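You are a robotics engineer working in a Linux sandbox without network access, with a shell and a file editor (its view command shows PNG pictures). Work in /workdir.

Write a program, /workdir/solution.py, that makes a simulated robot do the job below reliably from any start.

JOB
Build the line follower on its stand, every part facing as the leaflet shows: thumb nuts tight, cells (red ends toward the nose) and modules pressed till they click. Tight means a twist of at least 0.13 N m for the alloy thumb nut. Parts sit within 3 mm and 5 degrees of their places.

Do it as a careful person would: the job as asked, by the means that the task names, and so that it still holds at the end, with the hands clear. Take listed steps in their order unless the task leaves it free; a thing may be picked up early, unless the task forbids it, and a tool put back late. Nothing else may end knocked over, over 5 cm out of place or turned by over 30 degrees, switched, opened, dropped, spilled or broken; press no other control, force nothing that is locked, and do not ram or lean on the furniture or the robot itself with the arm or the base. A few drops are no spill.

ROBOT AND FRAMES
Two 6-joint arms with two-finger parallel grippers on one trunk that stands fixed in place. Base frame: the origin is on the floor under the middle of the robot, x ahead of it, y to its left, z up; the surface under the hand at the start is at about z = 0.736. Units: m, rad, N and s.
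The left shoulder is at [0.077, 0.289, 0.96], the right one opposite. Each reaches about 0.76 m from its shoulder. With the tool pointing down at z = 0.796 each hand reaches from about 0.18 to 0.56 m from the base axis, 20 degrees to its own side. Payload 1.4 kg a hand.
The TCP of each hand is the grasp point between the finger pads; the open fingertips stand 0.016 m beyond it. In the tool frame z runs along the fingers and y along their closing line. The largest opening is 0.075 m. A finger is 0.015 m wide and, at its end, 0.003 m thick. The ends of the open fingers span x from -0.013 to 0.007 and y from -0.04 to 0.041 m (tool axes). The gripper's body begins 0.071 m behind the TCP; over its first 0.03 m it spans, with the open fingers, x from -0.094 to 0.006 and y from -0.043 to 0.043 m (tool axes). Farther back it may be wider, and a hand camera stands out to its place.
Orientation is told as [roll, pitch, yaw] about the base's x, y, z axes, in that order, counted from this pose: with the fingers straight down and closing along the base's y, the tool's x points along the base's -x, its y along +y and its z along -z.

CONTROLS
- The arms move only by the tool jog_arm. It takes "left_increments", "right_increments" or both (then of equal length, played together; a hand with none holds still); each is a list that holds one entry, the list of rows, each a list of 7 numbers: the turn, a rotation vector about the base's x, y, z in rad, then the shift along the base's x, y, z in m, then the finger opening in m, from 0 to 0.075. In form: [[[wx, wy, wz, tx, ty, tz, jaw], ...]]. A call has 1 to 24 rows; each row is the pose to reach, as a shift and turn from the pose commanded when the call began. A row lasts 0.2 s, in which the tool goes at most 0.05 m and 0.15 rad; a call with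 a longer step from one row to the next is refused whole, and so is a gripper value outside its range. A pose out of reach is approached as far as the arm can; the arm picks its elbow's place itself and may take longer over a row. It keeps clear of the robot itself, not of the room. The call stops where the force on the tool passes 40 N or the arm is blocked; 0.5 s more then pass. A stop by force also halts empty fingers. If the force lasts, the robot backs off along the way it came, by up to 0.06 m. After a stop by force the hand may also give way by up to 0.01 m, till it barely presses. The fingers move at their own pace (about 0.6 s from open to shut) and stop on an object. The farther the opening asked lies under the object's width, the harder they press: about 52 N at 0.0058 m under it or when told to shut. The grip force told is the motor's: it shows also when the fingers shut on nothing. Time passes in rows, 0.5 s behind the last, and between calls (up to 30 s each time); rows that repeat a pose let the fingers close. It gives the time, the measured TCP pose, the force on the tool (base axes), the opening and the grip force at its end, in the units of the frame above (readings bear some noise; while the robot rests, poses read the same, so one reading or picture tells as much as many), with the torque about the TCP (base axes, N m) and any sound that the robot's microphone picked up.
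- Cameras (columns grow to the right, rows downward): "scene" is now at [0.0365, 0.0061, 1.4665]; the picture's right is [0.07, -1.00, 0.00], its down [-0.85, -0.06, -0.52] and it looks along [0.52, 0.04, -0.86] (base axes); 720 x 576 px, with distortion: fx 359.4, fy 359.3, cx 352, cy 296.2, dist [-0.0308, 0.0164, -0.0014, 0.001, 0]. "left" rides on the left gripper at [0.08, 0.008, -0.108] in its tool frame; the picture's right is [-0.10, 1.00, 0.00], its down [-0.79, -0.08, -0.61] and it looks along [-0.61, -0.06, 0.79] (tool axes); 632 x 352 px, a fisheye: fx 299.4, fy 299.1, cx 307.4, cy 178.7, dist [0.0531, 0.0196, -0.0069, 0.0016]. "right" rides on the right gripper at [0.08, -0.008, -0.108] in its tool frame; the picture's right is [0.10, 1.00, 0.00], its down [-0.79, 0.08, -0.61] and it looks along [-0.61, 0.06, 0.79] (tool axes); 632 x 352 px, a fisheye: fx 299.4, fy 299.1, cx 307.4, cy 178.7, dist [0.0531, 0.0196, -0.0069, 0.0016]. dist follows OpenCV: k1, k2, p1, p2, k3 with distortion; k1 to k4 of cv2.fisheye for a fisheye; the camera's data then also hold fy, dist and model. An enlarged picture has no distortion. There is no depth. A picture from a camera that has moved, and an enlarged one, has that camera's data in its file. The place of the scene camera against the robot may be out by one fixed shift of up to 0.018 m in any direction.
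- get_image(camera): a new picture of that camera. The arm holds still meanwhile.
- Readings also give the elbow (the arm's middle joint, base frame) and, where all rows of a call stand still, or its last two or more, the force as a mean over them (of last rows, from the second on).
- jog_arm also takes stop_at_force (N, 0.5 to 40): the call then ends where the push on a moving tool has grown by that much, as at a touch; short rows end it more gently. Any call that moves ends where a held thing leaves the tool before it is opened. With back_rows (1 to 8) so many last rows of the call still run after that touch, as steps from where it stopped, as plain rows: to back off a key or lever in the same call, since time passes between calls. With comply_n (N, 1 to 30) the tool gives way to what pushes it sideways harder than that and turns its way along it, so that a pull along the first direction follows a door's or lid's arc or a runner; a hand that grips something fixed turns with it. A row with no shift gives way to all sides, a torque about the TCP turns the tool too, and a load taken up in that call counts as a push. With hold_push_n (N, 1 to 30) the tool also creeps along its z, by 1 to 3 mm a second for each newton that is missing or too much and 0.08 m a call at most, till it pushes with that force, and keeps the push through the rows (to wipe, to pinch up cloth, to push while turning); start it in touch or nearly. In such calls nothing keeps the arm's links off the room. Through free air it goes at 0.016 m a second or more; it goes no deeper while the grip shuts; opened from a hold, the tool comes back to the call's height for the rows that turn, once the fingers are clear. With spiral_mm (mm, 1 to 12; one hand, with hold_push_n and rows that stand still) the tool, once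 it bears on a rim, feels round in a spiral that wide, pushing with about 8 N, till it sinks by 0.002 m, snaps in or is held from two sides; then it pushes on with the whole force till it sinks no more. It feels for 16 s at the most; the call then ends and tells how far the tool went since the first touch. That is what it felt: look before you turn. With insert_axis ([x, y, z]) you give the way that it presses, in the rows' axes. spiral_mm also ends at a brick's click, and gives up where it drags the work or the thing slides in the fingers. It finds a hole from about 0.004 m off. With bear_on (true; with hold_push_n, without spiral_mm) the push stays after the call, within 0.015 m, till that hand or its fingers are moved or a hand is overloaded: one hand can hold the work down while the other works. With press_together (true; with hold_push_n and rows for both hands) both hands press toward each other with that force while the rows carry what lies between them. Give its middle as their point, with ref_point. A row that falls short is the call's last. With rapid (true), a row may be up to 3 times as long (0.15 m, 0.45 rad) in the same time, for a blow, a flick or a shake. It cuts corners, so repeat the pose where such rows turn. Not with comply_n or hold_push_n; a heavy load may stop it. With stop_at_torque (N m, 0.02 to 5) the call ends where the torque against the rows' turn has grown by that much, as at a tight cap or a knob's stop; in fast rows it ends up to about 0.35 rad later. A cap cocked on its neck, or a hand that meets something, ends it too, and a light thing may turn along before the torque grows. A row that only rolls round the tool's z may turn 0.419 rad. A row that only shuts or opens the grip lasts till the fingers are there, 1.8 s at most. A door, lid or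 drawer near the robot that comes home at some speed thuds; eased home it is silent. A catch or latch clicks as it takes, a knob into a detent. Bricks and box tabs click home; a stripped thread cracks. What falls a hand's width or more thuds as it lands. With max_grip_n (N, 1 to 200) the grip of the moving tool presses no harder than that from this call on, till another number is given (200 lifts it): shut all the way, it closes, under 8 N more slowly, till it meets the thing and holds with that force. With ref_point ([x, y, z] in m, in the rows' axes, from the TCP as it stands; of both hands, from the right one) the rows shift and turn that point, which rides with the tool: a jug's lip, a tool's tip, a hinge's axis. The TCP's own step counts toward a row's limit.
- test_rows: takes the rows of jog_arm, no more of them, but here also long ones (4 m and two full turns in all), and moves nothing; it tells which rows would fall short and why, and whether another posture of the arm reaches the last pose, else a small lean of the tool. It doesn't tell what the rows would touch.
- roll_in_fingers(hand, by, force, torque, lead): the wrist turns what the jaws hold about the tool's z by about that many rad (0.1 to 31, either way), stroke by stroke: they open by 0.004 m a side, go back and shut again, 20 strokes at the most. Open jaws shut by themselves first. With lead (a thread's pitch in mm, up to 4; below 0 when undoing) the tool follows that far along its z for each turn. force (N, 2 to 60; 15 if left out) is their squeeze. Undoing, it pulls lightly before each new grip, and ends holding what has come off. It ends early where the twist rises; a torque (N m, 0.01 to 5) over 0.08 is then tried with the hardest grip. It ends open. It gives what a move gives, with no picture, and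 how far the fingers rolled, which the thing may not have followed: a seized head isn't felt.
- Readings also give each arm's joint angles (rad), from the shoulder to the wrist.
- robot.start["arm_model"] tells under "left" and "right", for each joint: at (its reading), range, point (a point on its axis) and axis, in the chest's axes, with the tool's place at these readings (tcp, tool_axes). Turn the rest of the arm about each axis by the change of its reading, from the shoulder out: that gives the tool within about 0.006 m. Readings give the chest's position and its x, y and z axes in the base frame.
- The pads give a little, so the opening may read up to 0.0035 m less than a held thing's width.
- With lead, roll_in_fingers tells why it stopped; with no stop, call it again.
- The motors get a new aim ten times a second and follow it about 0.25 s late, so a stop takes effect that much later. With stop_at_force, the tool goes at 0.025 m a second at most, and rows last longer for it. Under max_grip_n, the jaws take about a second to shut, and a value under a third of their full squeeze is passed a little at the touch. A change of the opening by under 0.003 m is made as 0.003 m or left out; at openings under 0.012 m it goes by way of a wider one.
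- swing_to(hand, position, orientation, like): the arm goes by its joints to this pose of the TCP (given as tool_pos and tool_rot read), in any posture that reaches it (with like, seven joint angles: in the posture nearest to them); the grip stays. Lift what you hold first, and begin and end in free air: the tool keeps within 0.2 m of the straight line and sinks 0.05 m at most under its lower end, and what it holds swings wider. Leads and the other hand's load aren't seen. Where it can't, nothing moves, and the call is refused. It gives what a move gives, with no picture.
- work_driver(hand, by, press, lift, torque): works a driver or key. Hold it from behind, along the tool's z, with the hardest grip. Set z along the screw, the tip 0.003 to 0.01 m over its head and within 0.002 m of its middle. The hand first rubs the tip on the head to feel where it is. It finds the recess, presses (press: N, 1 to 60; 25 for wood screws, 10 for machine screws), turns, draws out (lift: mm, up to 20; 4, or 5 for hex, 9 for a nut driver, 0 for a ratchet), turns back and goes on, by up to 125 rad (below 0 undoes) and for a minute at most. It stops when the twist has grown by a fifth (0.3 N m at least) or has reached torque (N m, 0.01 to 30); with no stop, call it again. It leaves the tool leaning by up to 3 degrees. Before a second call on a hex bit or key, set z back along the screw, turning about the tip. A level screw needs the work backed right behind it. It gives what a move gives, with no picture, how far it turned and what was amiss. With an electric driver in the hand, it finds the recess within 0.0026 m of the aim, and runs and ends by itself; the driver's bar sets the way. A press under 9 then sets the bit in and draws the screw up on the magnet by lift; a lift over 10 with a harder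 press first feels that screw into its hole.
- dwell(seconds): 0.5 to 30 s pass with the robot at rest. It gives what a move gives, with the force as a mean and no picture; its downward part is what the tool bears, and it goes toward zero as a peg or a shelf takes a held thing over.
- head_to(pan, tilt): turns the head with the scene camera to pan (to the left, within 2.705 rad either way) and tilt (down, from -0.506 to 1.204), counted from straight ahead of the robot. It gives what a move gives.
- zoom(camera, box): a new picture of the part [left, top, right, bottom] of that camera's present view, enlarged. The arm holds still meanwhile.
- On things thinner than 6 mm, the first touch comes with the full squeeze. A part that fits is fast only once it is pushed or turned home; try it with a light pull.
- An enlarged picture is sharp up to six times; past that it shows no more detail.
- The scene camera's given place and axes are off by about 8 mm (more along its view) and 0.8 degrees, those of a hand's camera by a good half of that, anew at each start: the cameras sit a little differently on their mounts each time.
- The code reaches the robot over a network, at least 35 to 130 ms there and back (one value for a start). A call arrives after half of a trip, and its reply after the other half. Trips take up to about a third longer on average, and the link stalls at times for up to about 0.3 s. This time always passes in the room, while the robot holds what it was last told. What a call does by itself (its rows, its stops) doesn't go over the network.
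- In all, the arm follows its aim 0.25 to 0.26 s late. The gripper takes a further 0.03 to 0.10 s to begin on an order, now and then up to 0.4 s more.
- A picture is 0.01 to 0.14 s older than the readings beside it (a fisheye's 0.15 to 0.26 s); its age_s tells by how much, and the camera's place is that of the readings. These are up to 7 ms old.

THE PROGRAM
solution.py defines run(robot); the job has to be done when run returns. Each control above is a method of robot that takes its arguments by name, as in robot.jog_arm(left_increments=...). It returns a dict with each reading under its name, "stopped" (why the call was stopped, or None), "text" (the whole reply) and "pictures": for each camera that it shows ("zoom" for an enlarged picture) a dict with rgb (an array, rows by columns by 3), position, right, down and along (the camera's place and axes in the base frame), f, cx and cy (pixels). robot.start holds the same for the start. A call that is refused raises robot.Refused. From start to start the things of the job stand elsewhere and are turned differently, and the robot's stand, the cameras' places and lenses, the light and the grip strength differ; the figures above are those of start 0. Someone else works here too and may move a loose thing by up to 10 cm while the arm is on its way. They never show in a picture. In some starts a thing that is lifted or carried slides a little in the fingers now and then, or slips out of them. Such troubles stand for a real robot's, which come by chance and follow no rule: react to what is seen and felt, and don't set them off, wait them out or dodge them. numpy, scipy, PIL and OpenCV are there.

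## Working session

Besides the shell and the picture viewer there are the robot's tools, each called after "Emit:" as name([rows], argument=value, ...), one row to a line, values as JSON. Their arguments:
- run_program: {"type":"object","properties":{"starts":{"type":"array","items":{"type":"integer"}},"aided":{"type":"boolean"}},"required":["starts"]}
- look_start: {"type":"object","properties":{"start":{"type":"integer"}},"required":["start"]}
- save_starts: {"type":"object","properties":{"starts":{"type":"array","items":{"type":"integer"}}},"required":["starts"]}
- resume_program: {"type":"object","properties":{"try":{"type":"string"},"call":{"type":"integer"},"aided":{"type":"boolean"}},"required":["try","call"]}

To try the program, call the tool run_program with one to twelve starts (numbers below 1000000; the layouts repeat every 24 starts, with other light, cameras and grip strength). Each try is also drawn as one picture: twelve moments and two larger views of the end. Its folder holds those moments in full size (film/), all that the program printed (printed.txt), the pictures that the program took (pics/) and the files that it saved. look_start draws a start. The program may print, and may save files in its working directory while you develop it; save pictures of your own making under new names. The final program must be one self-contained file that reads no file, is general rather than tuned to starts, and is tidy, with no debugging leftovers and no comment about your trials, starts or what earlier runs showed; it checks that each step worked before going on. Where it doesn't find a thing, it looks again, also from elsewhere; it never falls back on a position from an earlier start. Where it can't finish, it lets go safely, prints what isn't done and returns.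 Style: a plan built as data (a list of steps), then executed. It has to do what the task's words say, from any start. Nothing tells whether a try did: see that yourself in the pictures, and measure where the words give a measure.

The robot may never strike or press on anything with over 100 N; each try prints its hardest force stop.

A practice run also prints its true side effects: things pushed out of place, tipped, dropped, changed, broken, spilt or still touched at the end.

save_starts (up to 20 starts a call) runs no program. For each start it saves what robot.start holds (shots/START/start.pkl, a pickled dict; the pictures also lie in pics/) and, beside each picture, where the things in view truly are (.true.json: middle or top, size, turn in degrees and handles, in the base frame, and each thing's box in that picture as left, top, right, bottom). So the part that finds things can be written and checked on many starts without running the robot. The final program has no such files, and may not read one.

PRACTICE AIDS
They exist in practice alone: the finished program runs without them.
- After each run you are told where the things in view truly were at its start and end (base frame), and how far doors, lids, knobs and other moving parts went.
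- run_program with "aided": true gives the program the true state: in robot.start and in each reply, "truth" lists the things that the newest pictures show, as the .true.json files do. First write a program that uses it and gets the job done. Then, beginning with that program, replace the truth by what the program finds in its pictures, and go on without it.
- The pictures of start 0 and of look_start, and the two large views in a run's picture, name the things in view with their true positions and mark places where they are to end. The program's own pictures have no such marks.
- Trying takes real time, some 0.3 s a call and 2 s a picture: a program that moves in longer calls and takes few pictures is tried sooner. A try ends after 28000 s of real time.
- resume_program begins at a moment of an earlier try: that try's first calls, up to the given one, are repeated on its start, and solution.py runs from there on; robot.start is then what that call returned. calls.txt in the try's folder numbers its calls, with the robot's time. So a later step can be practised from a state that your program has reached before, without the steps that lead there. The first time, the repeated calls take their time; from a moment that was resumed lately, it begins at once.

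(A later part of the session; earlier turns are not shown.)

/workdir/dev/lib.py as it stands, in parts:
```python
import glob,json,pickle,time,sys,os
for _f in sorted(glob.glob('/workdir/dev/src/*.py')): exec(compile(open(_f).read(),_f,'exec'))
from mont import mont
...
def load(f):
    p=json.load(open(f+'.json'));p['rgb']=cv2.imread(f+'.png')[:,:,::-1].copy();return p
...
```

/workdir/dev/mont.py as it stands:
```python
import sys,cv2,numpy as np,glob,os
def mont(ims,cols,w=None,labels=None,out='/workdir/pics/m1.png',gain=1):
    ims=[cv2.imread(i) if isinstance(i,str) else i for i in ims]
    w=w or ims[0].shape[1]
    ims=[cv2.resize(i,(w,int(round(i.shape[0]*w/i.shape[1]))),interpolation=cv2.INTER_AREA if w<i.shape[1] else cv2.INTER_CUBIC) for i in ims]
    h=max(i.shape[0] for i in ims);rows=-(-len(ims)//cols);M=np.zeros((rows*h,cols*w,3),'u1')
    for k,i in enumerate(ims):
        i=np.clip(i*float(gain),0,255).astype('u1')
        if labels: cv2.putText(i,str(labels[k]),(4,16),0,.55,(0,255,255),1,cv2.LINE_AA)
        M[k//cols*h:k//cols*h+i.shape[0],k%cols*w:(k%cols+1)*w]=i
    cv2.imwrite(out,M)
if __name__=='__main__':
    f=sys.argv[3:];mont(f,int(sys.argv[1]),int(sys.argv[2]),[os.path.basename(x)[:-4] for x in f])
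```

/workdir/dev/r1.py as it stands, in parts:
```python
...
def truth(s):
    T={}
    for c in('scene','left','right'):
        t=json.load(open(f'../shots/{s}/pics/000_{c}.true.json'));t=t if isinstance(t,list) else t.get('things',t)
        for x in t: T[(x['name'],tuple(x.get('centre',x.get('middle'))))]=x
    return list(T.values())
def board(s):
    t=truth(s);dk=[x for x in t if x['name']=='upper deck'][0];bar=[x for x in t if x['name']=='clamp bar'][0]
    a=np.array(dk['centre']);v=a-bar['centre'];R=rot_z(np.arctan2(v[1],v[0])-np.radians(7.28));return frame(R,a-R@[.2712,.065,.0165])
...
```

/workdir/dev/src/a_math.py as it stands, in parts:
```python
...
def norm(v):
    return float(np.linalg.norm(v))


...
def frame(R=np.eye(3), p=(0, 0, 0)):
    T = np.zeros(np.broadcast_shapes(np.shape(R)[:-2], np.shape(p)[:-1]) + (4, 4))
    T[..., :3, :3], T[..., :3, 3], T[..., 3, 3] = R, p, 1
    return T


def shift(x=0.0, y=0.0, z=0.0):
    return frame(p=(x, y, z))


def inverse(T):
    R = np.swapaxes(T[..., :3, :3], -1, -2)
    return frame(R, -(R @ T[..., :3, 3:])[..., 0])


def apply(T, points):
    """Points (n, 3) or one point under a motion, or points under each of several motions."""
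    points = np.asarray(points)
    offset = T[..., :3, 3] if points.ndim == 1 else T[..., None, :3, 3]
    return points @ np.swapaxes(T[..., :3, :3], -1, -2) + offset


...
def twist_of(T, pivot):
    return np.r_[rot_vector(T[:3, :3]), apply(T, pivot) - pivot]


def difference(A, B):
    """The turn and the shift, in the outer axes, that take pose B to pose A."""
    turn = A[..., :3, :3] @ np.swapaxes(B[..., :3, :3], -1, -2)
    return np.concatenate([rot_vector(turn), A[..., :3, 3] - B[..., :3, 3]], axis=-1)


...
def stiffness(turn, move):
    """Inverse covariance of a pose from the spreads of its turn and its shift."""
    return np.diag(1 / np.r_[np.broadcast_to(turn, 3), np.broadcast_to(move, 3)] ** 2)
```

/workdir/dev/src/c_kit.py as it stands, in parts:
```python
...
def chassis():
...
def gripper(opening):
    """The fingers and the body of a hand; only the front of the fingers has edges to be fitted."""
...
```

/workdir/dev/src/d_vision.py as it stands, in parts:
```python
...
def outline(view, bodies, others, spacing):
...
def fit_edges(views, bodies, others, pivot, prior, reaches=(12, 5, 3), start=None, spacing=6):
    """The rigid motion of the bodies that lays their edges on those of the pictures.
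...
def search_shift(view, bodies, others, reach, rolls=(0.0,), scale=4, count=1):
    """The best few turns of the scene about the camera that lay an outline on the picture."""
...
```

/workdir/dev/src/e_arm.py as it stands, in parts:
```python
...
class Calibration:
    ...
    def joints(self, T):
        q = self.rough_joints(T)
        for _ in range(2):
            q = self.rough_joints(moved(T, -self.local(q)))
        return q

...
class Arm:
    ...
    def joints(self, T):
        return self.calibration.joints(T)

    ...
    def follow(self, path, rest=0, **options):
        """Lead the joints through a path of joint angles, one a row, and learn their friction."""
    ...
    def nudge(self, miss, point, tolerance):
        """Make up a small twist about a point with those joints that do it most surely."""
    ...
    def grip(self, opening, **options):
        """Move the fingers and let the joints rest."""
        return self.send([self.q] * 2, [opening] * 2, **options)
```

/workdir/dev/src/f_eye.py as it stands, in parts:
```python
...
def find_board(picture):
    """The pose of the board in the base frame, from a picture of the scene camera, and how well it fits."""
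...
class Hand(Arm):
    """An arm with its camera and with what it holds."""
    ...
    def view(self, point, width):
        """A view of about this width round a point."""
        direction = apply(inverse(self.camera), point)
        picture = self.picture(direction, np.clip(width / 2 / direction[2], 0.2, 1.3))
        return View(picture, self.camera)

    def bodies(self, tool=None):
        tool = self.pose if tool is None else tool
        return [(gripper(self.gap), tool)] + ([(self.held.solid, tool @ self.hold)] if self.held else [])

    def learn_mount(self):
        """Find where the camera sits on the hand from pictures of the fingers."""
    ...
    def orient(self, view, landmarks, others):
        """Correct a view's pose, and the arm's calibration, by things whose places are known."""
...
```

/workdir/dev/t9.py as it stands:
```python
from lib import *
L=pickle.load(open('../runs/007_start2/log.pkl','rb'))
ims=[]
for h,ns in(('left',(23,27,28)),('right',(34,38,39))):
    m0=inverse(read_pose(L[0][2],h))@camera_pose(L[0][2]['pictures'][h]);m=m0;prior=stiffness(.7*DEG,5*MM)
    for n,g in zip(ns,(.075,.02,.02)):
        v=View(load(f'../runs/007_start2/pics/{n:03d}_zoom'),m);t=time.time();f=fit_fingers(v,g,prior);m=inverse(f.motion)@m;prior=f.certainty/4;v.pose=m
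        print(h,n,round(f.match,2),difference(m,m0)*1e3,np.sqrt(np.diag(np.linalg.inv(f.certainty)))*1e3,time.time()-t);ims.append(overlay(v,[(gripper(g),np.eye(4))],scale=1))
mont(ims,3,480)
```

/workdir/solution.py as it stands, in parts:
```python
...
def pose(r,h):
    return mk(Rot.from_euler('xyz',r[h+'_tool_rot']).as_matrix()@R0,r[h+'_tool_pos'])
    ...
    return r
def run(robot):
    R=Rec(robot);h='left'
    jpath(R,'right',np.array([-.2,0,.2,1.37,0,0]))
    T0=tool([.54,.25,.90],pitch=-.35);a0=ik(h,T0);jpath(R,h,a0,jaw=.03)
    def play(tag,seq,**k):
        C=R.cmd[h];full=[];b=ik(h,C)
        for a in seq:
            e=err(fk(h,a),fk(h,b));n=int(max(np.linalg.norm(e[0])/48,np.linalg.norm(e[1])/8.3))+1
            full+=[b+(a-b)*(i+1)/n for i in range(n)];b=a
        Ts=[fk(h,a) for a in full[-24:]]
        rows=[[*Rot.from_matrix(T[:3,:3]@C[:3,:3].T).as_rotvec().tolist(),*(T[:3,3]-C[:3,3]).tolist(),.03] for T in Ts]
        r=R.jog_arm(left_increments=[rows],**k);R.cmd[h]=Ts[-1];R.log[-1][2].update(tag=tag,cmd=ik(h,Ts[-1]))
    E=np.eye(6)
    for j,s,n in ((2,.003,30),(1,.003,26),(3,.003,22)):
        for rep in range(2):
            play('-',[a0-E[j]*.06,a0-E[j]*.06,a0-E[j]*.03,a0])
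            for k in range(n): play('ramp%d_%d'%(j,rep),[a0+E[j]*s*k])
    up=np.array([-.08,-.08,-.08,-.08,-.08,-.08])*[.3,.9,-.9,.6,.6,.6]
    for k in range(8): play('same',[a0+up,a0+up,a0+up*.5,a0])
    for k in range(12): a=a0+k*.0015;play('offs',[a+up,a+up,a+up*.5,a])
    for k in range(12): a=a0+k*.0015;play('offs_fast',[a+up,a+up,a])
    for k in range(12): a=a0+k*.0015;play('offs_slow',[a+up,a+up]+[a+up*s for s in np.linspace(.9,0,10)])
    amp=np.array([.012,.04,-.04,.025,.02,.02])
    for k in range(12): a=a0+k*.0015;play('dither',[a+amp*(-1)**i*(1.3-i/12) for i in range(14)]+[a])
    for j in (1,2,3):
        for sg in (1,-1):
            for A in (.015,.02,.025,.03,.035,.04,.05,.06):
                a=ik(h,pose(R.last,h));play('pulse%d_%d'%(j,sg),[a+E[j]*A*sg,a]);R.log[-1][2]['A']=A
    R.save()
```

View /workdir/pics/m1.png

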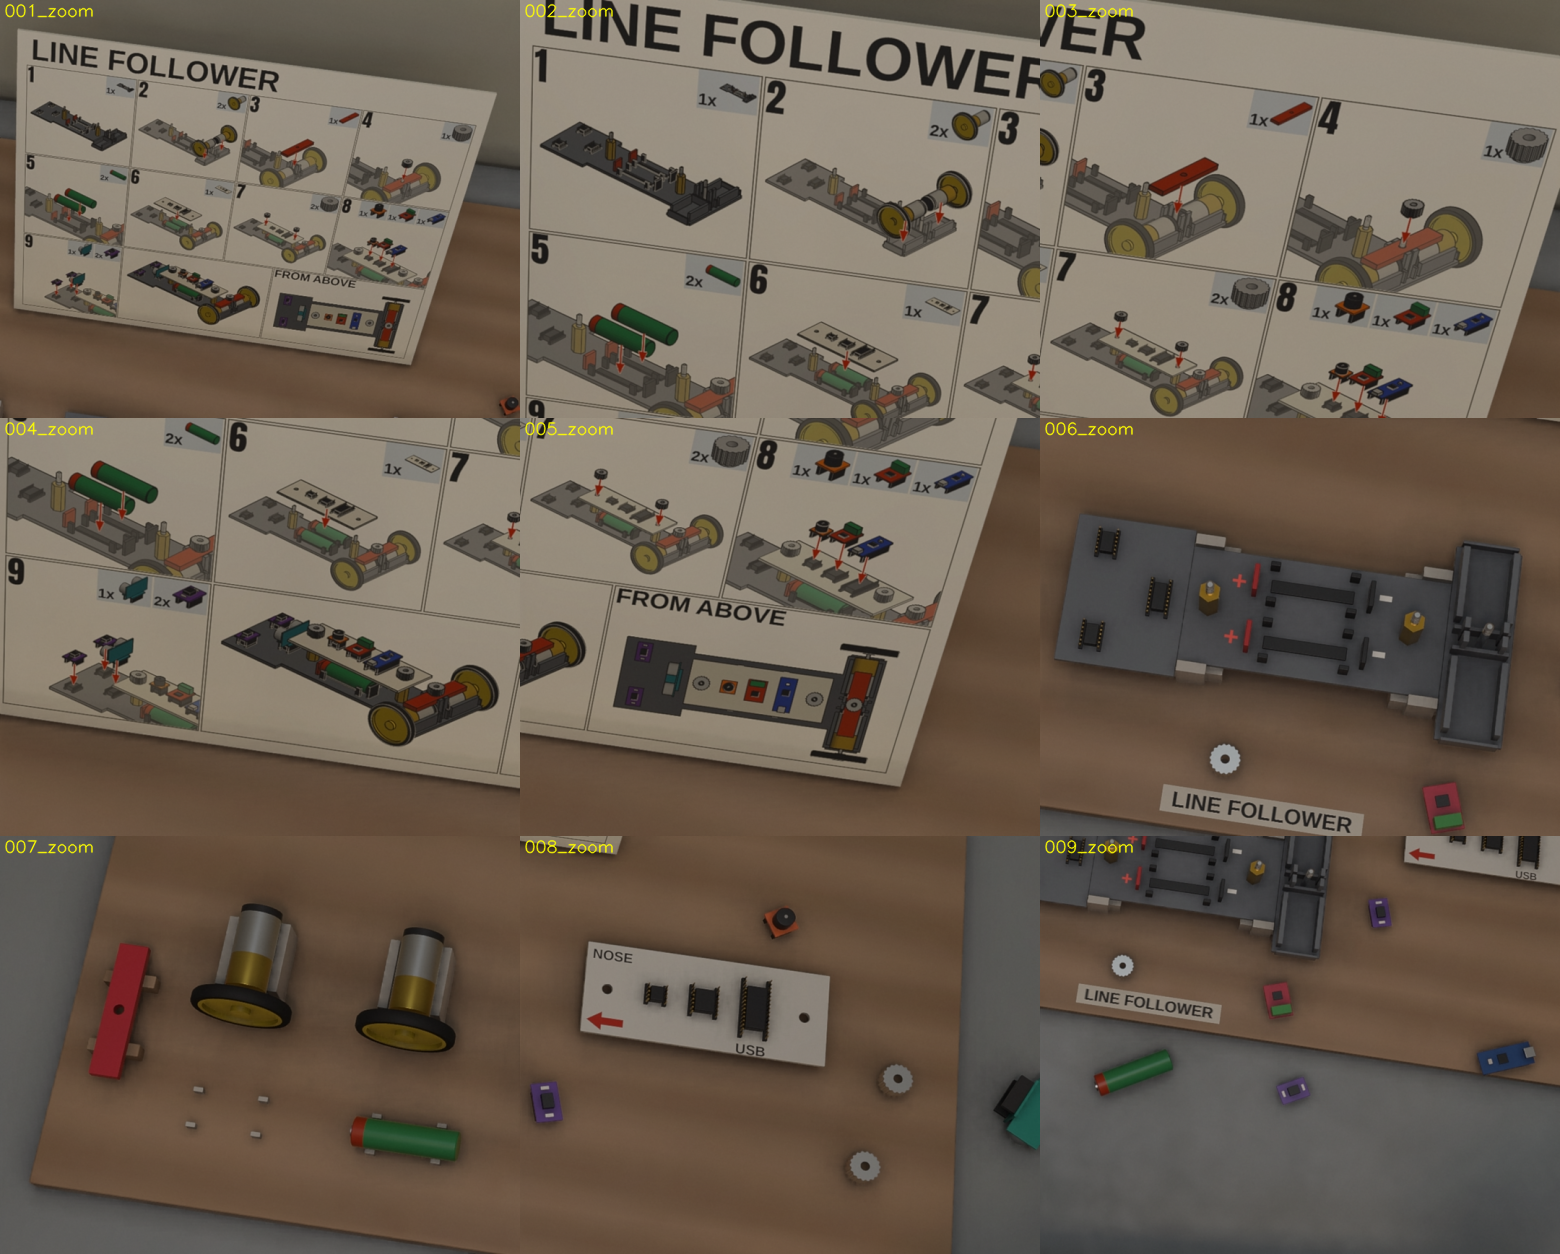

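```bash
cd /workdir/dev; for f in ../runs/007_start2/pics/*zoom.json; do python3 -c "
import json,sys;p=json.load(open('$f'));print('$f'[-13:-10],p['f'],end=' | ')"; done; sed -i "s/(23,27,28)/(1,5,6)/; s/(34,38,39)/(12,16,17)/" t9.py; sed -n 1,40p t5.py | head -30
```

```text
005 1434.7 | 006 2873.1 | 008 1434.7 | 009 2874.4 | 012 1434.7 | 013 2873.1 | 015 1434.7 | 016 2871.9 | 018 1434.7 | 019 2871.9 | 023 1434.9 | 024 2873.1 | 026 1434.7 | 027 2873.1 | 030 1434.4 | 031 2873.1 | 033 1434.7 | 034 2873.1 | 038 1434.7 | 039 2874.4 | 042 1434.7 | 043 2875.7 | 047 370.8 | 048 986.4 | 050 370.8 | 051 986.4 | 054 370.8 | 055 986.4 | 057 370.8 | 058 986.4 | 060 370.8 | 061 986.4 | 063 147.3 | 066 370.8 | 067 986.4 | 070 370.8 | 071 986.4 | 073 370.8 | 074 986.4 | 076 370.8 | 077 986.4 | 080 370.8 | 081 986.4 | 082 147.3 | from ba import *
import x_base as xb
L=pickle.load(open('../runs/007_start2/log.pkl','rb'));f=sorted(glob.glob('../runs/007_start2/pics/*_zoom.png'));items=[];last=None
for n,k,r,_ in L:
    if 'left_tool_pos' in r: last=r
    if n=='zoom':
        p=load(f[len(items)][:-4]);h=k['camera'] if k['camera']!='scene' else 'left';v=View(p,inverse(xb.pose(last,h))@campose(p))
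        items.append(dict(view=v,pose=np.eye(4),others=[],args=(round(last[h+'_finger_gap']*1000,1) or -1.9,),cam=k['camera'],name=os.path.basename(f[len(items)])[:3]))
items=[it for it in items if it['view'].f>300]
old=dict(pickle.load(open('grip7.pkl','rb')))
first={'005':'005 006 008 009','012':'012 013 015 016 018 019','023':'023 024 026 027','030':'030 031','033':'033 034','038':'038 039','042':'042 043'}
for it in items:
    if it['cam']=='scene':
        g=[k for k,v in first.items() if it['name'] in v][0];it['group']=g;it['pose']=old[g if g!='012' else '016'];it['prior']=stiffness(.5*DEG,10*MM)
    else: it['group']=it['cam'];it['pose']=shift(.003,.005*(it['cam']=='left'),-.003);it['prior']=stiffness(.5*DEG,10*MM)
bundle('grip',items,reaches=(16,14,12,10,8,6,5,4,3),fixed=('z0',),sig=3);save_par()
pickle.dump([(it['name'],it['pose']) for it in items],open('grip7b.pkl','wb'))
for it in items:
    if it['name'] in('047','066'): print(it['name'],it['args'],rot_vector(it['pose'][:3,:3])/DEG,it['pose'][:3,3]*1000)
mont([overlay(it['view'],[(Solid(grip(PAR['grip'],*it['args'])),it['pose'])],scale=1) for it in [items[i] for i in(0,4,7,16,15,19)]],3,520)
print([(it['name'],round(it['match'],2)) for it in items])
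```

```bash
cd /workdir/dev; sed -i "s/(1,5,6)/(47,54,55)/; s/(12,16,17)/(66,73,74)/" t9.py; python3 t9.py
```

```text
left 47 0.91 [ 4.085 -7.99   6.782  2.501 -4.076 -2.531] [2.751 2.864 4.281 0.26  0.725 0.271] 0.062230587005615234
left 54 0.99 [ 2.856 -7.475  5.238  2.468 -4.361 -2.521] [1.548 2.722 2.339 0.26  0.32  0.345] 0.05597519874572754
left 55 0.97 [ 3.025 -8.391  4.047  2.146 -4.439 -1.856] [0.54  0.989 1.278 0.161 0.147 0.213] 0.07604646682739258
right 66 0.88 [ 4.435 -0.653  1.202 -1.04  -0.122  5.182] [2.328 2.566 3.942 0.219 0.657 0.263] 0.05793929100036621
right 73 0.91 [ 5.969  0.442  3.468 -1.111  0.268  5.143] [1.304 2.877 1.905 0.256 0.24  0.322] 0.04175066947937012
right 74 0.83 [ 6.178  1.693  5.66  -1.498  0.548  5.514] [0.607 1.256 1.525 0.184 0.163 0.242] 0.07192349433898926
```

View /workdir/pics/m1.png

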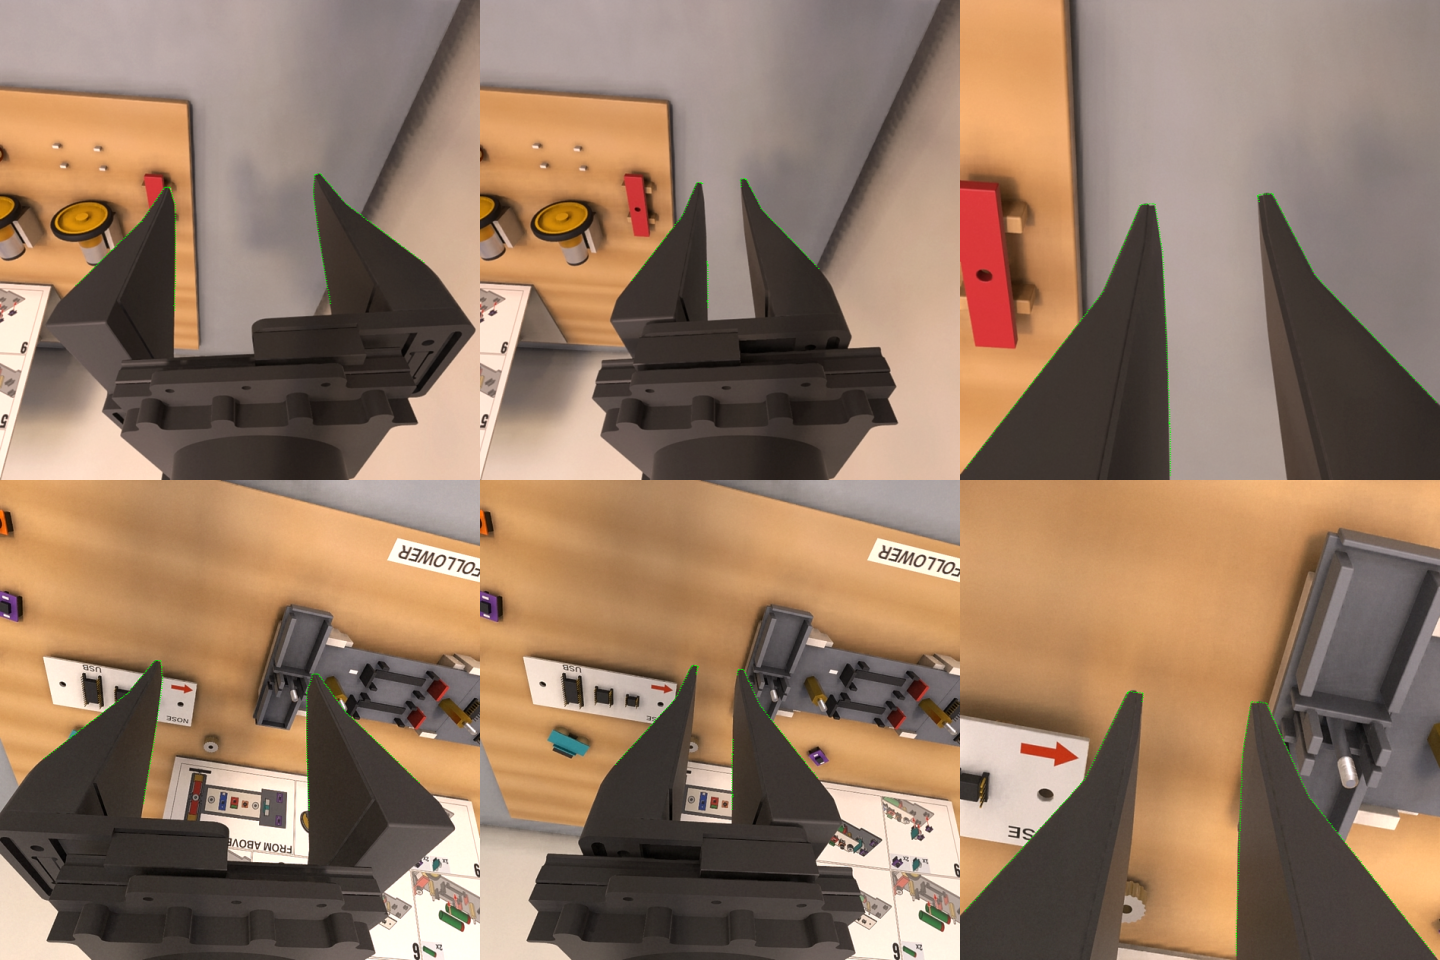

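```bash
cd /workdir/dev; python3 - <<'E'
from lib import *
import r1
L=pickle.load(open('../runs/006_start9/log.pkl','rb'))
print(L[0][2]['truth'][:3])
for s in(1,):
    B=r1.board(s);print(apply(inverse(B),np.array([.06,.3,0])),apply(inverse(B),np.array([.06,-.3,0])))
    for t in r1.truth(s): print(t['name'],apply(inverse(B),np.array(t['centre']))*1e3,{k:v for k,v in t.items() if k in('size','yaw','tilt')},np.degrees(np.arctan2(B[1,0],B[0,0])).round(1))
E
```

```text
[{'name': 'drive unit', 'centre': [0.533, 0.276, 0.791], 'size': [0.06, 0.066, 0.06], 'yaw': -90.0, 'tilt': 9, 'foot_top_z': [0.757, 0.826]}, {'name': 'drive unit', 'centre': [0.534, 0.176, 0.791], 'size': [0.06, 0.066, 0.06], 'yaw': -90.0, 'tilt': 9, 'foot_top_z': [0.757, 0.826]}, {'name': 'clamp bar', 'centre': [0.495, 0.352, 0.774], 'size': [0.018, 0.084, 0.006], 'yaw': -90.0, 'tilt': 0, 'foot_top_z': [0.771, 0.777]}]
[-0.404  -0.4624 -0.7475] [ 0.1939 -0.4121 -0.7475]
drive unit [-316.8968   17.6068   32.5   ] {'size': [0.06, 0.066, 0.06], 'yaw': -95.0, 'tilt': 9} -94.8
drive unit [-217.5746   17.9217   32.5   ] {'size': [0.06, 0.066, 0.06], 'yaw': -95.0, 'tilt': 9} -94.8
clamp bar [-394.0212  -19.9808   14.5   ] {'size': [0.018, 0.084, 0.006], 'yaw': -95.0, 'tilt': 0} -94.8
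upper deck [271.2  65.   16.5] {'size': [0.148, 0.058, 0.009], 'yaw': -95.0, 'tilt': 0} -94.8
lithium cell [  -3.939  -171.8619   -2.5   ] {'size': [0.065, 0.018, 0.018], 'yaw': -66.0, 'tilt': 126} -94.8
line sensor [182.1417  -9.7169   7.5   ] {'size': [0.016, 0.024, 0.014], 'yaw': 100.0, 'tilt': 0} -94.8
lithium cell [-209.1284  -70.6822    9.5   ] {'size': [0.065, 0.018, 0.018], 'yaw': -95.0, 'tilt': 6} -94.8
line sensor [ 128.1    -166.7917   -4.5   ] {'size': [0.016, 0.024, 0.014], 'yaw': 23.0, 'tilt': 0} -94.8
alloy thumb nut [-25.0048 -88.332    5.5   ] {'size': [0.018, 0.018, 0.012], 'yaw': -14.0, 'tilt': 0} -94.8
alloy thumb nut [372.7384 -20.8018   5.5   ] {'size': [0.018, 0.018, 0.012], 'yaw': 27.0, 'tilt': 0} -94.8
alloy thumb nut [390.0574  35.8467   5.5   ] {'size': [0.018, 0.018, 0.012], 'yaw': -79.0, 'tilt': 0} -94.8
controller board [ 295.4028 -115.6079    7.5   ] {'size': [0.018, 0.045, 0.014], 'yaw': 17.0, 'tilt': 0} -94.8
driver module [106.2131 -97.3802   9.5   ] {'size': [0.02, 0.028, 0.018], 'yaw': 103.0, 'tilt': 0} -94.8
buzzer module [315.1731 126.898    9.5   ] {'size': [0.016, 0.016, 0.018], 'yaw': 25.0, 'tilt': 0} -94.8
range sensor [475.4288  34.9897  -4.5   ] {'size': [0.016, 0.045, 0.031], 'yaw': 57.0, 'tilt': 90} -94.8
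```

```bash
cd /workdir/dev; cat > harness.py <<'E'

# ---- dev harness ----
import pickle, time, traceback, base64, zlib
np.set_printoptions(precision=2, suppress=True, linewidth=200)
KINDS = {'drive unit': 'drive unit', 'clamp bar': 'clamp bar', 'upper deck': 'deck', 'lithium cell': 'cell', 'line sensor': 'line sensor',
         'alloy thumb nut': 'thumb nut', 'controller board': 'controller', 'driver module': 'driver', 'buzzer module': 'buzzer', 'range sensor': 'range sensor', 'robot chassis': 'chassis'}
class Rec:
    def __init__(s, robot):
        s.robot = robot; s.start = robot.start; s.Refused = robot.Refused; s.log = []; s.truth = robot.start.get('truth', []); s.calls = 0; s.npic = 0; s.t = 0; s.add('start', {}, robot.start)
    def add(s, n, k, r):
        e = {a: b for a, b in r.items() if a != 'pictures'}
        e['pictures'] = {c: {a: b for a, b in p.items() if a != 'rgb'} for c, p in r.get('pictures', {}).items()}
        s.log.append((n, k, e, time.time())); s.t = r.get('time', s.t)
        if r.get('truth'): s.truth = r['truth']
    def __getattr__(s, n):
        if n.startswith('__'): raise AttributeError(n)
        def f(**k):
            r = getattr(s.robot, n)(**k); s.calls += 1; s.add(n, k, r)
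            return r
        return f
LOG = open('log.txt', 'w'); SHOTS = []
def say(*a, show=False):
    line = ' '.join(str(np.round(x, 2)) if isinstance(x, (float, np.ndarray, np.floating)) else str(x) for x in a)
    LOG.write(f'[{REC.calls} {REC.t:.0f}s] ' + line + '\n'); LOG.flush()
    if show: print(line)
def fmt(d): return np.r_[d[:3] / DEG, d[3:] / MM]
def true_board(truth):
    dk = [x for x in truth if x['name'] == 'upper deck'][0]; bar = [x for x in truth if x['name'] == 'clamp bar'][0]
    a = np.array(dk['centre']); v = a - bar['centre']; R = rot_z(np.arctan2(v[1], v[0]) - np.radians(7.28)); return frame(R, a - R @ [.2712, .065, .0165])
def snap(tag, view, bodies, others=()):
    line = outline(view, list(bodies), list(others), 3)
    im = np.clip(view.rgb[:, :, ::-1] * (120 / view.level), 0, 255).astype('u1')
    for u in np.round(line.pixels).astype(int): im[u[1], u[0]] = (0, 255, 0)
    cv2.imwrite(f's{REC.calls:04d}_{tag}.jpg', im, [1, 90])
def checkpoint(name, state):
    class P(pickle.Pickler):
        def persistent_id(s, o):
            if o is REC: return 'robot'
            for k, v in SOLIDS.items():
                if o is v: return k
            if o is CHASSIS: return 'CHASSIS'
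    with open(f'cp_{REC.calls:04d}_{name}.pkl', 'wb') as f: P(f).dump(state)
def restore(blob):
    import io
    class U(pickle.Unpickler):
        def persistent_load(s, k): return REC if k == 'robot' else CHASSIS if k == 'CHASSIS' else SOLIDS[k]
        def find_class(s, m, n): return globals()[n] if n in globals() and isinstance(globals()[n], type) and not m.startswith('numpy') else super().find_class(m, n)
    return U(io.BytesIO(zlib.decompress(base64.b64decode(blob)))).load()
def run(robot):
    global REC
    REC = Rec(robot); REC.calls = FIRST_CALL
    import sys, types
    me = sys.modules.setdefault(__name__, types.ModuleType(__name__))
    for k, v in list(globals().items()):
        if isinstance(v, type) and not hasattr(me, k): setattr(me, k, v)
    t0 = time.time()
    try: experiment(REC)
    except Exception: print(traceback.format_exc()[-1200:]); LOG.write(traceback.format_exc())
    print('calls', REC.calls, 'sim', round(REC.t), 'real', round(time.time() - t0))
    pickle.dump(REC.log, open('log.pkl', 'wb')); LOG.close()
E
cat > build.py <<'E'
import sys,glob,base64,zlib,os,re
s='\n\n'.join(open(f).read().rstrip()+'\n' for f in sorted(glob.glob('/workdir/dev/src/*.py')))
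args=sys.argv[1:]
if args:
    s=s.replace('\ndef run(robot):','\ndef real_run(robot):')
    s+=open('/workdir/dev/harness.py').read();first=0;blob=None
    for a in args:
        if a.endswith('.pkl'):
            first=int(re.search(r'cp_(\d+)_',a).group(1));blob=base64.b64encode(zlib.compress(open(a,'rb').read())).decode();print('resume',a.split('/')[-2],first)
        else: s+='\n'+open('/workdir/dev/'+a).read()
    s+=f'\nFIRST_CALL={first}\nBLOB={blob!r}\n'
open('/workdir/solution.py','w').write(s);compile(s,'solution.py','exec')
E
cat > y0.py <<'E'
@dataclass(eq=False)
class Part:
    kind: str
    pose: np.ndarray
    @property
    def solid(self): return CHASSIS if self.kind == 'chassis' else SOLIDS[self.kind]
    @property
    def body(self): return (self.solid, self.pose)
    @property
    def middle(self): return apply(self.pose, self.solid.middle)
def tool_at(p, yaw=0., lean=0., roll=0.):
    # yaw 0: closing along B x, camera toward -y; lean>0: fingers point toward +y
    return frame(rot_z(yaw) @ rot_x(lean) @ rot_y(roll) @ rot_z(np.pi / 2) @ TOOL_DOWN, p)
class W: pass
def start_world(robot, names=('right',)):
    w = W(); w.robot = robot
    pic = robot.zoom(camera='scene', box=[0, 0, 720, 576])['pictures']['zoom']
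    w.board, m = find_board(pic); w.true = true_board(robot.truth + robot.start['truth']); say('board', m, fmt(difference(w.board, w.true)))
    w.hands = {h: Hand(robot, h, w.board) for h in ('left', 'right')}
    w.chassis = Part('chassis', np.eye(4)); w.fixed = [Part(k, p) for k, p in RESTS]; w.loose = []
    seen = set()
    for t in robot.truth + robot.start['truth']:
        k = KINDS[t['name']]
        if k in ('chassis', 'drive unit', 'clamp bar', 'deck') or tuple(t['centre']) in seen: continue
        seen.add(tuple(t['centre'])); R = w.true[:3, :3].T @ rot_z(t['yaw'] * DEG)
        if k == 'range sensor': R = R @ rot_y(-90 * DEG)
        w.loose.append(Part(k, frame(R, apply(inverse(w.true), np.array(t['centre'])) - R @ SOLIDS[k].middle)))
    for h in names:
        H = w.hands[h]; H.learn_mount(); say('mount', fmt(difference(H.mount, H.told_mount)))
        s = -H.side
        for p, yaw, lean in (((.2 * s, -.15, .2), 0, .3), ((.05 * s, -.1, .15), .3 * s, .3), ((.28 * s, -.05, .12), -.3 * s, .1), ((.1 * s, -.02, .11), 0, 0)):
            go(H, tool_at(p, yaw, lean), jaw=OPEN); look(w, H, wide=True)
    return w
def marks(w, but=()): return [(BENCH, np.eye(4)), w.chassis.body] + [p.body for p in w.fixed if p not in but]
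def clutter(w, but=()): return [p.body for p in w.loose if p not in but]
def look(w, H, wide=False, tag='look'):
    before = H.pose
    v = H.view(apply(H.camera, np.array([0, -.02, .2])), .4 if wide else .25)
    f = H.orient(v, marks(w), clutter(w)); say(tag, f.match, f.support, fmt(difference(H.pose, before)))
    snap(tag, v, marks(w), clutter(w) + H.bodies()); return v
def go(H, T, jaw=None, step=.04, rest=1, **k):
    if jaw is not None: H.jaw = jaw
    r = H.follow(H.line(T, step), rest=rest, **k)
    if r['stopped']: say('STOPPED', r['stopped'], show=True)
    return r
def refit(w, H, v, part, prior, reaches=(24, 12, 5, 3)):
    others = marks(w, [part]) + clutter(w, [part]) + H.bodies(v.pose @ inverse(H.mount))
    fits = [fit_edges([v], [part.body], others, part.middle, prior, reaches, s, spacing=4) for s in [None] + [t for _, t in search_shift(v, [part.body], others, 40)]]
    f = max(fits, key=lambda f: f.match)
    old = part.pose; part.pose = f.motion @ part.pose; say('refit', part.kind, f.match, fmt(twist_of(f.motion, part.middle))); snap('refit', v, [part.body], others); return f
def see_held(w, H, v, loose=1.):
    T = v.pose @ inverse(H.mount); P = T @ H.hold; R6 = np.kron(np.eye(2), T[:3, :3])
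    prior = R6 @ stiffness(np.array([.7, 3 * loose, .7]) * DEG, np.array([1.5 * loose, .4, 1.0 * loose]) * MM) @ R6.T
    others = marks(w) + clutter(w) + [(gripper(H.gap), T)]; piv = apply(P, H.held.solid.middle)
    f = fit_edges([v], [(H.held.solid, P)], others, piv, prior, (20, 10, 5, 3) if loose >= 1 else (6, 3), spacing=4)
    new = inverse(T) @ f.motion @ P; say('held', f.match, fmt(R6.T @ twist_of(f.motion, piv)), 'sd', fmt(np.sqrt(np.diag(R6.T @ np.linalg.inv(f.certainty) @ R6)))); H.hold = new
    return f
def close_look(w, H, point, width=.12, loose=.5, tag='close'):
    v = H.view(point, width); before = H.pose
    f = H.orient(v, marks(w), clutter(w)); say('orient', f.match, f.support, fmt(difference(H.pose, before)))
    if H.held: see_held(w, H, v, loose)
    T = v.pose @ inverse(H.mount)
    snap(tag, v, marks(w) + H.bodies(T), clutter(w)); return v
def settle(H, T, tol=np.r_[[.012] * 3, .0004, .0004, .001], n=4):
    for _ in range(n):
        miss = difference(T, H.pose)
        if np.all(np.abs(miss) < tol): break
        H.nudge(miss, H.pose[:3, 3], tol)
    say('settled', fmt(difference(H.pose, T)))
def pick(w, H, part, G, opening, squeeze=0., **k):
    # G: tool pose in the part's frame
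    T = part.pose @ G
    go(H, shift(z=max(0, .1 - H.pose[2, 3])) @ H.pose, jaw=opening)
    go(H, shift(z=.1 - T[2, 3]) @ T); go(H, shift(z=.035) @ T)
    look(w, H, True)
    v = H.view(part.middle, .09); refit(w, H, v, part, stiffness(np.array([.3, .3, 5]) * DEG, np.array([5, 5, .5]) * MM))
    T = part.pose @ G
    H.follow(H.line(shift(z=.01) @ T, .01)); H.follow(H.line(T, .0025), rest=1); say('at grip', fmt(difference(H.pose, T)))
    settle(H, T, np.r_[[.02] * 3, .0007, .0007, .001])
    H.hold = inverse(H.pose) @ part.pose
    r = H.grip(squeeze, **k); say('grip', H.gap * 1e3, r[H.hand + '_grasp_force'], fmt(difference(H.pose, T)))
    H.hold = shift(y=-(H.hold @ inverse(inverse(G)))[1, 3]) @ H.hold
    H.held = part
    for L in (w.loose, w.fixed):
        if part in L: L.remove(part)
    go(H, shift(z=.03) @ H.pose, step=.015)
    v = H.view(apply(H.pose @ H.hold, part.solid.middle), .08); see_held(w, H, v); snap('held', v, H.bodies())
def grip_on(p, yaw=0., lean=0.): return tool_at(np.array(p) * MM, yaw, lean)
def hover(w, H, goal, height, n=3, tol=np.r_[[.01] * 3, .0004, .0004, .001], width=.12):
    T = lambda dz: shift(z=dz) @ goal @ inverse(H.hold)
    top = max(T(height + .03)[2, 3], .11)
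    go(H, shift(z=max(0, top - H.pose[2, 3])) @ H.pose); go(H, T(top - T(0)[2, 3])); go(H, T(height + .015))
    close_look(w, H, apply(goal, H.held.solid.middle), .16, 1.)
    H.follow(H.line(T(height), .003), rest=1); say('hover', fmt(difference(H.pose, T(height))))
    for k in range(n):
        close_look(w, H, apply(goal, H.held.solid.middle), width)
        miss = difference(T(height), H.pose); say('miss', fmt(miss))
        if np.all(np.abs(miss) < tol): break
        settle(H, T(height), tol)
def report(H, goal, r, tag=''):
    say(tag, 'part', fmt(difference(H.pose @ H.hold, goal)), 'F', H.force, 'gap', H.gap * 1e3, r['stopped'], '|', ' / '.join(l for l in r['text'].split('\n') if not l.startswith(('left_', 'right_', 'time', 'chest', 'head'))))
def truth_of(w, kind, near):
    c = [(apply(inverse(w.true), np.array(t['centre'])) * 1e3, t['yaw'] - np.degrees(np.arctan2(w.true[1, 0], w.true[0, 0])), t['tilt']) for t in REC.truth if KINDS[t['name']] == kind]
    return min(c, key=lambda x: norm(x[0] - near * 1e3)) if c else None
def nearest(w, kind, p): return min((x for x in w.loose if x.kind == kind), key=lambda x: norm(x.middle[:2] - p))
E
cat > y1.py <<'E'
def experiment(robot):
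    w = start_world(robot); H = w.hands['right']
    checkpoint('cal', w)
    part = nearest(w, 'line sensor', (.18, 0))
    pick(w, H, part, grip_on((0, 0, 20), np.pi, -.2), .03)
    checkpoint('held', w)
    goal = frame(rot_z(np.pi), (-.1141, -.029, .0265))
    say('joints', H.joints(goal @ inverse(H.hold)))
    hover(w, H, goal, .006)
    say('truth', truth_of(w, 'line sensor', goal[:3, 3]))
    checkpoint('hover', w)
    for dz in (.004, .002, 0, -.002, -.004, -.006, -.009, -.012):
        T = shift(z=dz) @ goal @ inverse(H.hold)
        r = H.follow([H.joints(shift(z=.001) @ T), H.joints(T)], rest=2); report(H, goal, r, f'dz {dz}')
    close_look(w, H, goal[:3, 3]); report(H, goal, r); say('truth', truth_of(w, 'line sensor', goal[:3, 3]))
    H.grip(.03); H.held = None; go(H, shift(z=.04) @ H.pose); part.pose = goal
    refit(w, H, H.view(goal[:3, 3], .08), part, stiffness(3 * DEG, 2 * MM)); say('truth', truth_of(w, 'line sensor', goal[:3, 3]))
E
python3 build.py y0.py y1.py
```

```text
(no output)
```

Emit:
run_program(starts=[1], aided=true)

```text
start 1: the program ran to its end; ended at 7 s after 6 calls; force stops 0; side effects: none; picture: runs/010_start1/film.png
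truly, at the start (base frame, m): drive unit middle [0.531, 0.173, 0.78], turned -95.0 degrees; drive unit middle [0.523, 0.074, 0.78], turned -95.0 degrees; clamp bar middle [0.5, 0.253, 0.762], turned -95.0 degrees; upper deck middle [0.529, -0.417, 0.764], turned -95.0 degrees; lithium cell middle [0.316, -0.123, 0.745], turned -66.0 degrees; line sensor middle [0.462, -0.322, 0.755], turned 100.0 degrees; lithium cell middle [0.434, 0.073, 0.757], turned -95.0 degrees; line sensor middle [0.31, -0.255, 0.743], turned 23.0 degrees; alloy thumb nut middle [0.401, -0.109, 0.753], turned -14.0 degrees; alloy thumb nut middle [0.435, -0.511, 0.753], turned 27.0 degrees; alloy thumb nut middle [0.49, -0.533, 0.753], turned -79.0 degrees; controller board middle [0.347, -0.426, 0.755], turned 17.0 degrees; driver module middle [0.381, -0.239, 0.757], turned 103.0 degrees; buzzer module middle [0.587, -0.466, 0.757], turned 25.0 degrees; range sensor middle [0.482, -0.618, 0.743], turned 57.0 degrees
truly, at the end (base frame, m): drive unit middle [0.531, 0.173, 0.78], turned -95.0 degrees; drive unit middle [0.523, 0.074, 0.78], turned -95.0 degrees; clamp bar middle [0.5, 0.253, 0.762], turned -95.0 degrees; upper deck middle [0.529, -0.417, 0.764], turned -95.0 degrees; lithium cell middle [0.316, -0.123, 0.745], turned -66.0 degrees; line sensor middle [0.462, -0.322, 0.755], turned 100.0 degrees; lithium cell middle [0.434, 0.073, 0.757], turned -95.0 degrees; line sensor middle [0.31, -0.255, 0.743], turned 23.0 degrees; alloy thumb nut middle [0.401, -0.109, 0.753], turned -14.0 degrees; alloy thumb nut middle [0.435, -0.511, 0.753], turned 27.0 degrees; alloy thumb nut middle [0.49, -0.533, 0.753], turned -79.0 degrees; controller board middle [0.347, -0.426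, 0.755], turned 17.0 degrees; driver module middle [0.381, -0.239, 0.757], turned 103.0 degrees; buzzer module middle [0.587, -0.466, 0.757], turned 25.0 degrees; range sensor middle [0.482, -0.618, 0.743], turned 57.0 degrees; robot chassis middle [0.487, -0.141, 0.785], turned -95.0 degrees
Traceback (most recent call last):
  File "solution.py", line 1069, in run
    try: experiment(REC)
         ~~~~~~~~~~^^^^^
  File "solution.py", line 1181, in experiment
    w = start_world(robot); H = w.hands['right']
  File "solution.py", line 1105, in start_world
    go(H, tool_at(p, yaw, lean), jaw=OPEN); look(w, H, wide=True)
                                            ~~~~^^^^^^^^^^^^^^^^^
  File "solution.py", line 1112, in look
    f = H.orient(v, marks(w), clutter(w)); say(tag, f.match, f.support, fmt(difference(H.pose, before)))
  File "solution.py", line 1000, in orient
    fits = [fitted(None, np.clip(1.5 * reach, 10, 24))]
            ~~~~~~^^^^^^^^^^^^^^^^^^^^^^^^^^^^^^^^^^^^
  File "solution.py", line 998, in fitted
    (first, 0.45 * first, 4, 3)[first < 12:], start, spacing=8)
    ~~~~~~~~~~~~~~~~~~~~~~~~~~~^^^^^^^^^^^^^
TypeError: slice indices must be integers or None or have an __index__ method

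calls 6 sim 7 real 10
```

```bash
cd /workdir/dev; sed -i 's/\[first < 12:\]/[int(first < 12):]/' src/f_eye.py; python3 build.py y0.py y1.py; cat ../runs/010_start1/log.txt | head -3;  cat ../runs/010_start1/calls.txt
```

```text
[1 0s] board 0.83 [  0.     0.    -0.85 -23.89   4.21   2.5 ]
[4 5s] mount [-0.32 -0.14  0.19  1.5   1.12 -1.61]
Traceback (most recent call last):
1 0.1 s zoom
2 3.1 s zoom
3 4.6 s jog_arm
4 4.7 s zoom
5 6.8 s jog_arm
6 6.9 s zoom
```

Emit:
run_program(starts=[1], aided=true)

```text
start 1: the program ran to its end; ended at 66 s after 60 calls; force stops 0; side effects: none; picture: runs/011_start1/film.png
truly, at the start (base frame, m): drive unit middle [0.531, 0.173, 0.78], turned -95.0 degrees; drive unit middle [0.523, 0.074, 0.78], turned -95.0 degrees; clamp bar middle [0.5, 0.253, 0.762], turned -95.0 degrees; upper deck middle [0.529, -0.417, 0.764], turned -95.0 degrees; lithium cell middle [0.316, -0.123, 0.745], turned -66.0 degrees; line sensor middle [0.462, -0.322, 0.755], turned 100.0 degrees; lithium cell middle [0.434, 0.073, 0.757], turned -95.0 degrees; line sensor middle [0.31, -0.255, 0.743], turned 23.0 degrees; alloy thumb nut middle [0.401, -0.109, 0.753], turned -14.0 degrees; alloy thumb nut middle [0.435, -0.511, 0.753], turned 27.0 degrees; alloy thumb nut middle [0.49, -0.533, 0.753], turned -79.0 degrees; controller board middle [0.347, -0.426, 0.755], turned 17.0 degrees; driver module middle [0.381, -0.239, 0.757], turned 103.0 degrees; buzzer module middle [0.587, -0.466, 0.757], turned 25.0 degrees; range sensor middle [0.482, -0.618, 0.743], turned 57.0 degrees
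truly, at the end (base frame, m): drive unit middle [0.531, 0.173, 0.78], turned -95.0 degrees; drive unit middle [0.523, 0.074, 0.78], turned -95.0 degrees; clamp bar middle [0.5, 0.253, 0.762], turned -95.0 degrees; upper deck middle [0.529, -0.417, 0.764], turned -95.0 degrees; lithium cell middle [0.316, -0.123, 0.745], turned -66.0 degrees; line sensor middle [0.423, -0.096, 0.755], turned -47.0 degrees; lithium cell middle [0.434, 0.073, 0.757], turned -95.0 degrees; line sensor middle [0.31, -0.255, 0.743], turned 23.0 degrees; alloy thumb nut middle [0.401, -0.109, 0.753], turned -14.0 degrees; alloy thumb nut middle [0.435, -0.511, 0.753], turned 27.0 degrees; alloy thumb nut middle [0.49, -0.533, 0.753], turned -79.0 degrees; controller board middle [0.347, -0.426, 0.755], turned 17.0 degrees; driver module middle [0.381, -0.239, 0.757], turned 103.0 degrees; buzzer module middle [0.587, -0.466, 0.757], turned 25.0 degrees; range sensor middle [0.482, -0.618, 0.743], turned 57.0 degrees; robot chassis middle [0.487, -0.142, 0.785], turned -95.0 degrees
calls 60 sim 66 real 71
```

```bash
cd /workdir; cat runs/011_start1/log.txt
```

```text
[1 0s] board 0.83 [  0.     0.    -0.85 -23.89   4.21   2.5 ]
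[4 5s] mount [-0.32 -0.14  0.19  1.5   1.12 -1.61]
[6 7s] look 0.83 784.35 [ -1.96   2.75   0.9   -6.74 -28.87   0.14]
[8 9s] look 0.81 1032.51 [ 0.05 -0.49 -1.02  2.18  4.58 -2.8 ]
[10 12s] look 0.79 457.61 [ 0.45 -0.06 -0.83  3.07  3.12  1.28]
[12 14s] look 0.82 1011.97 [ 0.28 -0.39  0.21 -2.63 -0.13 -0.6 ]
[16 19s] look 0.81 719.84 [-0.8  -0.05 -0.56  2.66 -3.41  1.31]
[17 19s] refit line sensor 0.83 [-0.4  -0.07 -0.08  0.04 -1.04 -0.92]
[19 22s] at grip [ 0.38  0.02 -0.35  2.17  1.72  1.49]
[23 25s] settled [ 0.03  0.05 -0.26  2.06  0.63  1.11]
[24 26s] grip 15.0 55.5 [ 0.17 -0.03 -0.35  2.83  0.88  2.  ]
[26 28s] held 0.59 [-0.17  0.09  0.26 -0.47  0.05  0.71] sd [0.48 0.38 0.25 0.19 0.06 0.26]
[26 28s] joints [ 0.53  1.44 -1.31  1.59 -0.07  0.61]
[30 32s] orient 0.72 641.35 [-0.02 -0.4  -0.32  1.34  1.59  0.53]
[30 32s] held 0.0 [0. 0. 0. 0. 0. 0.] sd [0.7 3.  0.7 1.5 0.4 1. ]
[33 42s] hover [ -1.09  -1.01   4.04  92.44 -17.35   9.5 ]
[34 42s] orient 0.69 417.43 [-0.31 -0.14  0.2   0.36 -0.92  0.77]
[34 42s] held 0.0 [0. 0. 0. 0. 0. 0.] sd [0.7  1.5  0.7  0.75 0.4  0.5 ]
[34 42s] miss [  1.42   1.13  -4.2  -92.78  18.48 -10.33]
[38 45s] settled [  0.53   1.13   3.42  77.69 -16.63   5.91]
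[39 45s] orient 0.68 353.04 [-0.08 -0.08 -0.01 -0.43 -0.6  -0.4 ]
[39 45s] held 0.0 [0. 0. 0. 0. 0. 0.] sd [0.7  1.5  0.7  0.75 0.4  0.5 ]
[39 45s] miss [ -0.49  -1.01  -3.33 -77.21  17.3   -5.74]
[43 48s] settled [  0.45   1.05   3.41  77.55 -17.1    5.61]
[44 48s] orient 0.69 359.02 [ 0.01  0.03  0.06 -0.54 -0.21  0.12]
[44 48s] held 0.0 [0. 0. 0. 0. 0. 0.] sd [0.7  1.5  0.7  0.75 0.4  0.5 ]
[44 48s] miss [ -0.48  -1.04  -3.33 -77.22  17.29  -5.75]
[48 52s] settled [  0.46   1.08   3.36  77.29 -17.19   5.73]
[48 52s] truth (array([-37.57, -46.24,  46.5 ]), np.float64(183.80158039857704), 1)
[49 53s] dz 0.004 part [ -0.24  -0.43   4.02  87.37 -17.45  18.98] F [ 4.37 -8.97  0.08] gap 15.0 None | right joints allow a turn about the tool's z of: [1.571, -2.443]
[50 55s] dz 0.002 part [ -0.24  -0.36   4.07  87.71 -17.11  18.89] F [ 0.41 -2.6   1.56] gap 15.0 None | right joints allow a turn about the tool's z of: [1.571, -2.443]
[51 56s] dz 0 part [ -0.02  -0.24   4.17  87.21 -16.08  17.97] F [0.07 0.18 1.8 ] gap 15.0 None | right joints allow a turn about the tool's z of: [1.571, -2.443]
[52 58s] dz -0.002 part [ -0.46  -0.53   4.27  88.24 -17.3   13.1 ] F [-0.53  0.13  1.7 ] gap 15.0 None | right joints allow a turn about the tool's z of: [1.571, -2.443]
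[53 59s] dz -0.004 part [ -0.24  -0.47   4.21  87.77 -16.36  11.78] F [-0.46  0.43  2.1 ] gap 15.0 None | right joints allow a turn about the tool's z of: [1.571, -2.443]
[54 60s] dz -0.006 part [ -0.52  -0.54   4.15  88.18 -17.19   9.01] F [ 0.8  -0.16  1.8 ] gap 15.0 None | right joints allow a turn about the tool's z of: [1.571, -2.443]
[55 62s] dz -0.009 part [ -1.02  -0.94   4.21  89.27 -18.42   3.95] F [ 1.09 -2.34  1.57] gap 15.0 None | right joints allow a turn about the tool's z of: [1.571, -2.443]
[56 63s] dz -0.012 part [ -0.96  -0.92   4.16  89.27 -18.01   2.88] F [-1.1   1.95  4.23] gap 15.0 None | right joints allow a turn about the tool's z of: [1.571, -2.443]
[57 63s] orient 0.66 357.39 [-0.04  0.22  0.1   0.13  0.77  1.52]
[57 63s] held 0.0 [0. 0. 0. 0. 0. 0.] sd [0.7  1.5  0.7  0.75 0.4  0.5 ]
[57 63s]  part [ -0.97  -0.74   4.23  89.52 -17.5    4.23] F [-1.1   1.95  4.23] gap 15.0 None | right joints allow a turn about the tool's z of: [1.571, -2.443]
[57 63s] truth (array([-24.45, -47.14,  39.5 ]), np.float64(183.80158039857704), 1)
[60 66s] refit line sensor 0.14 [-2.56  1.39  1.17 -0.65 -2.95 -0.26]
[60 66s] truth (array([-39.8, -67.5,   7.5]), np.float64(47.801580398577045), 180)
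```

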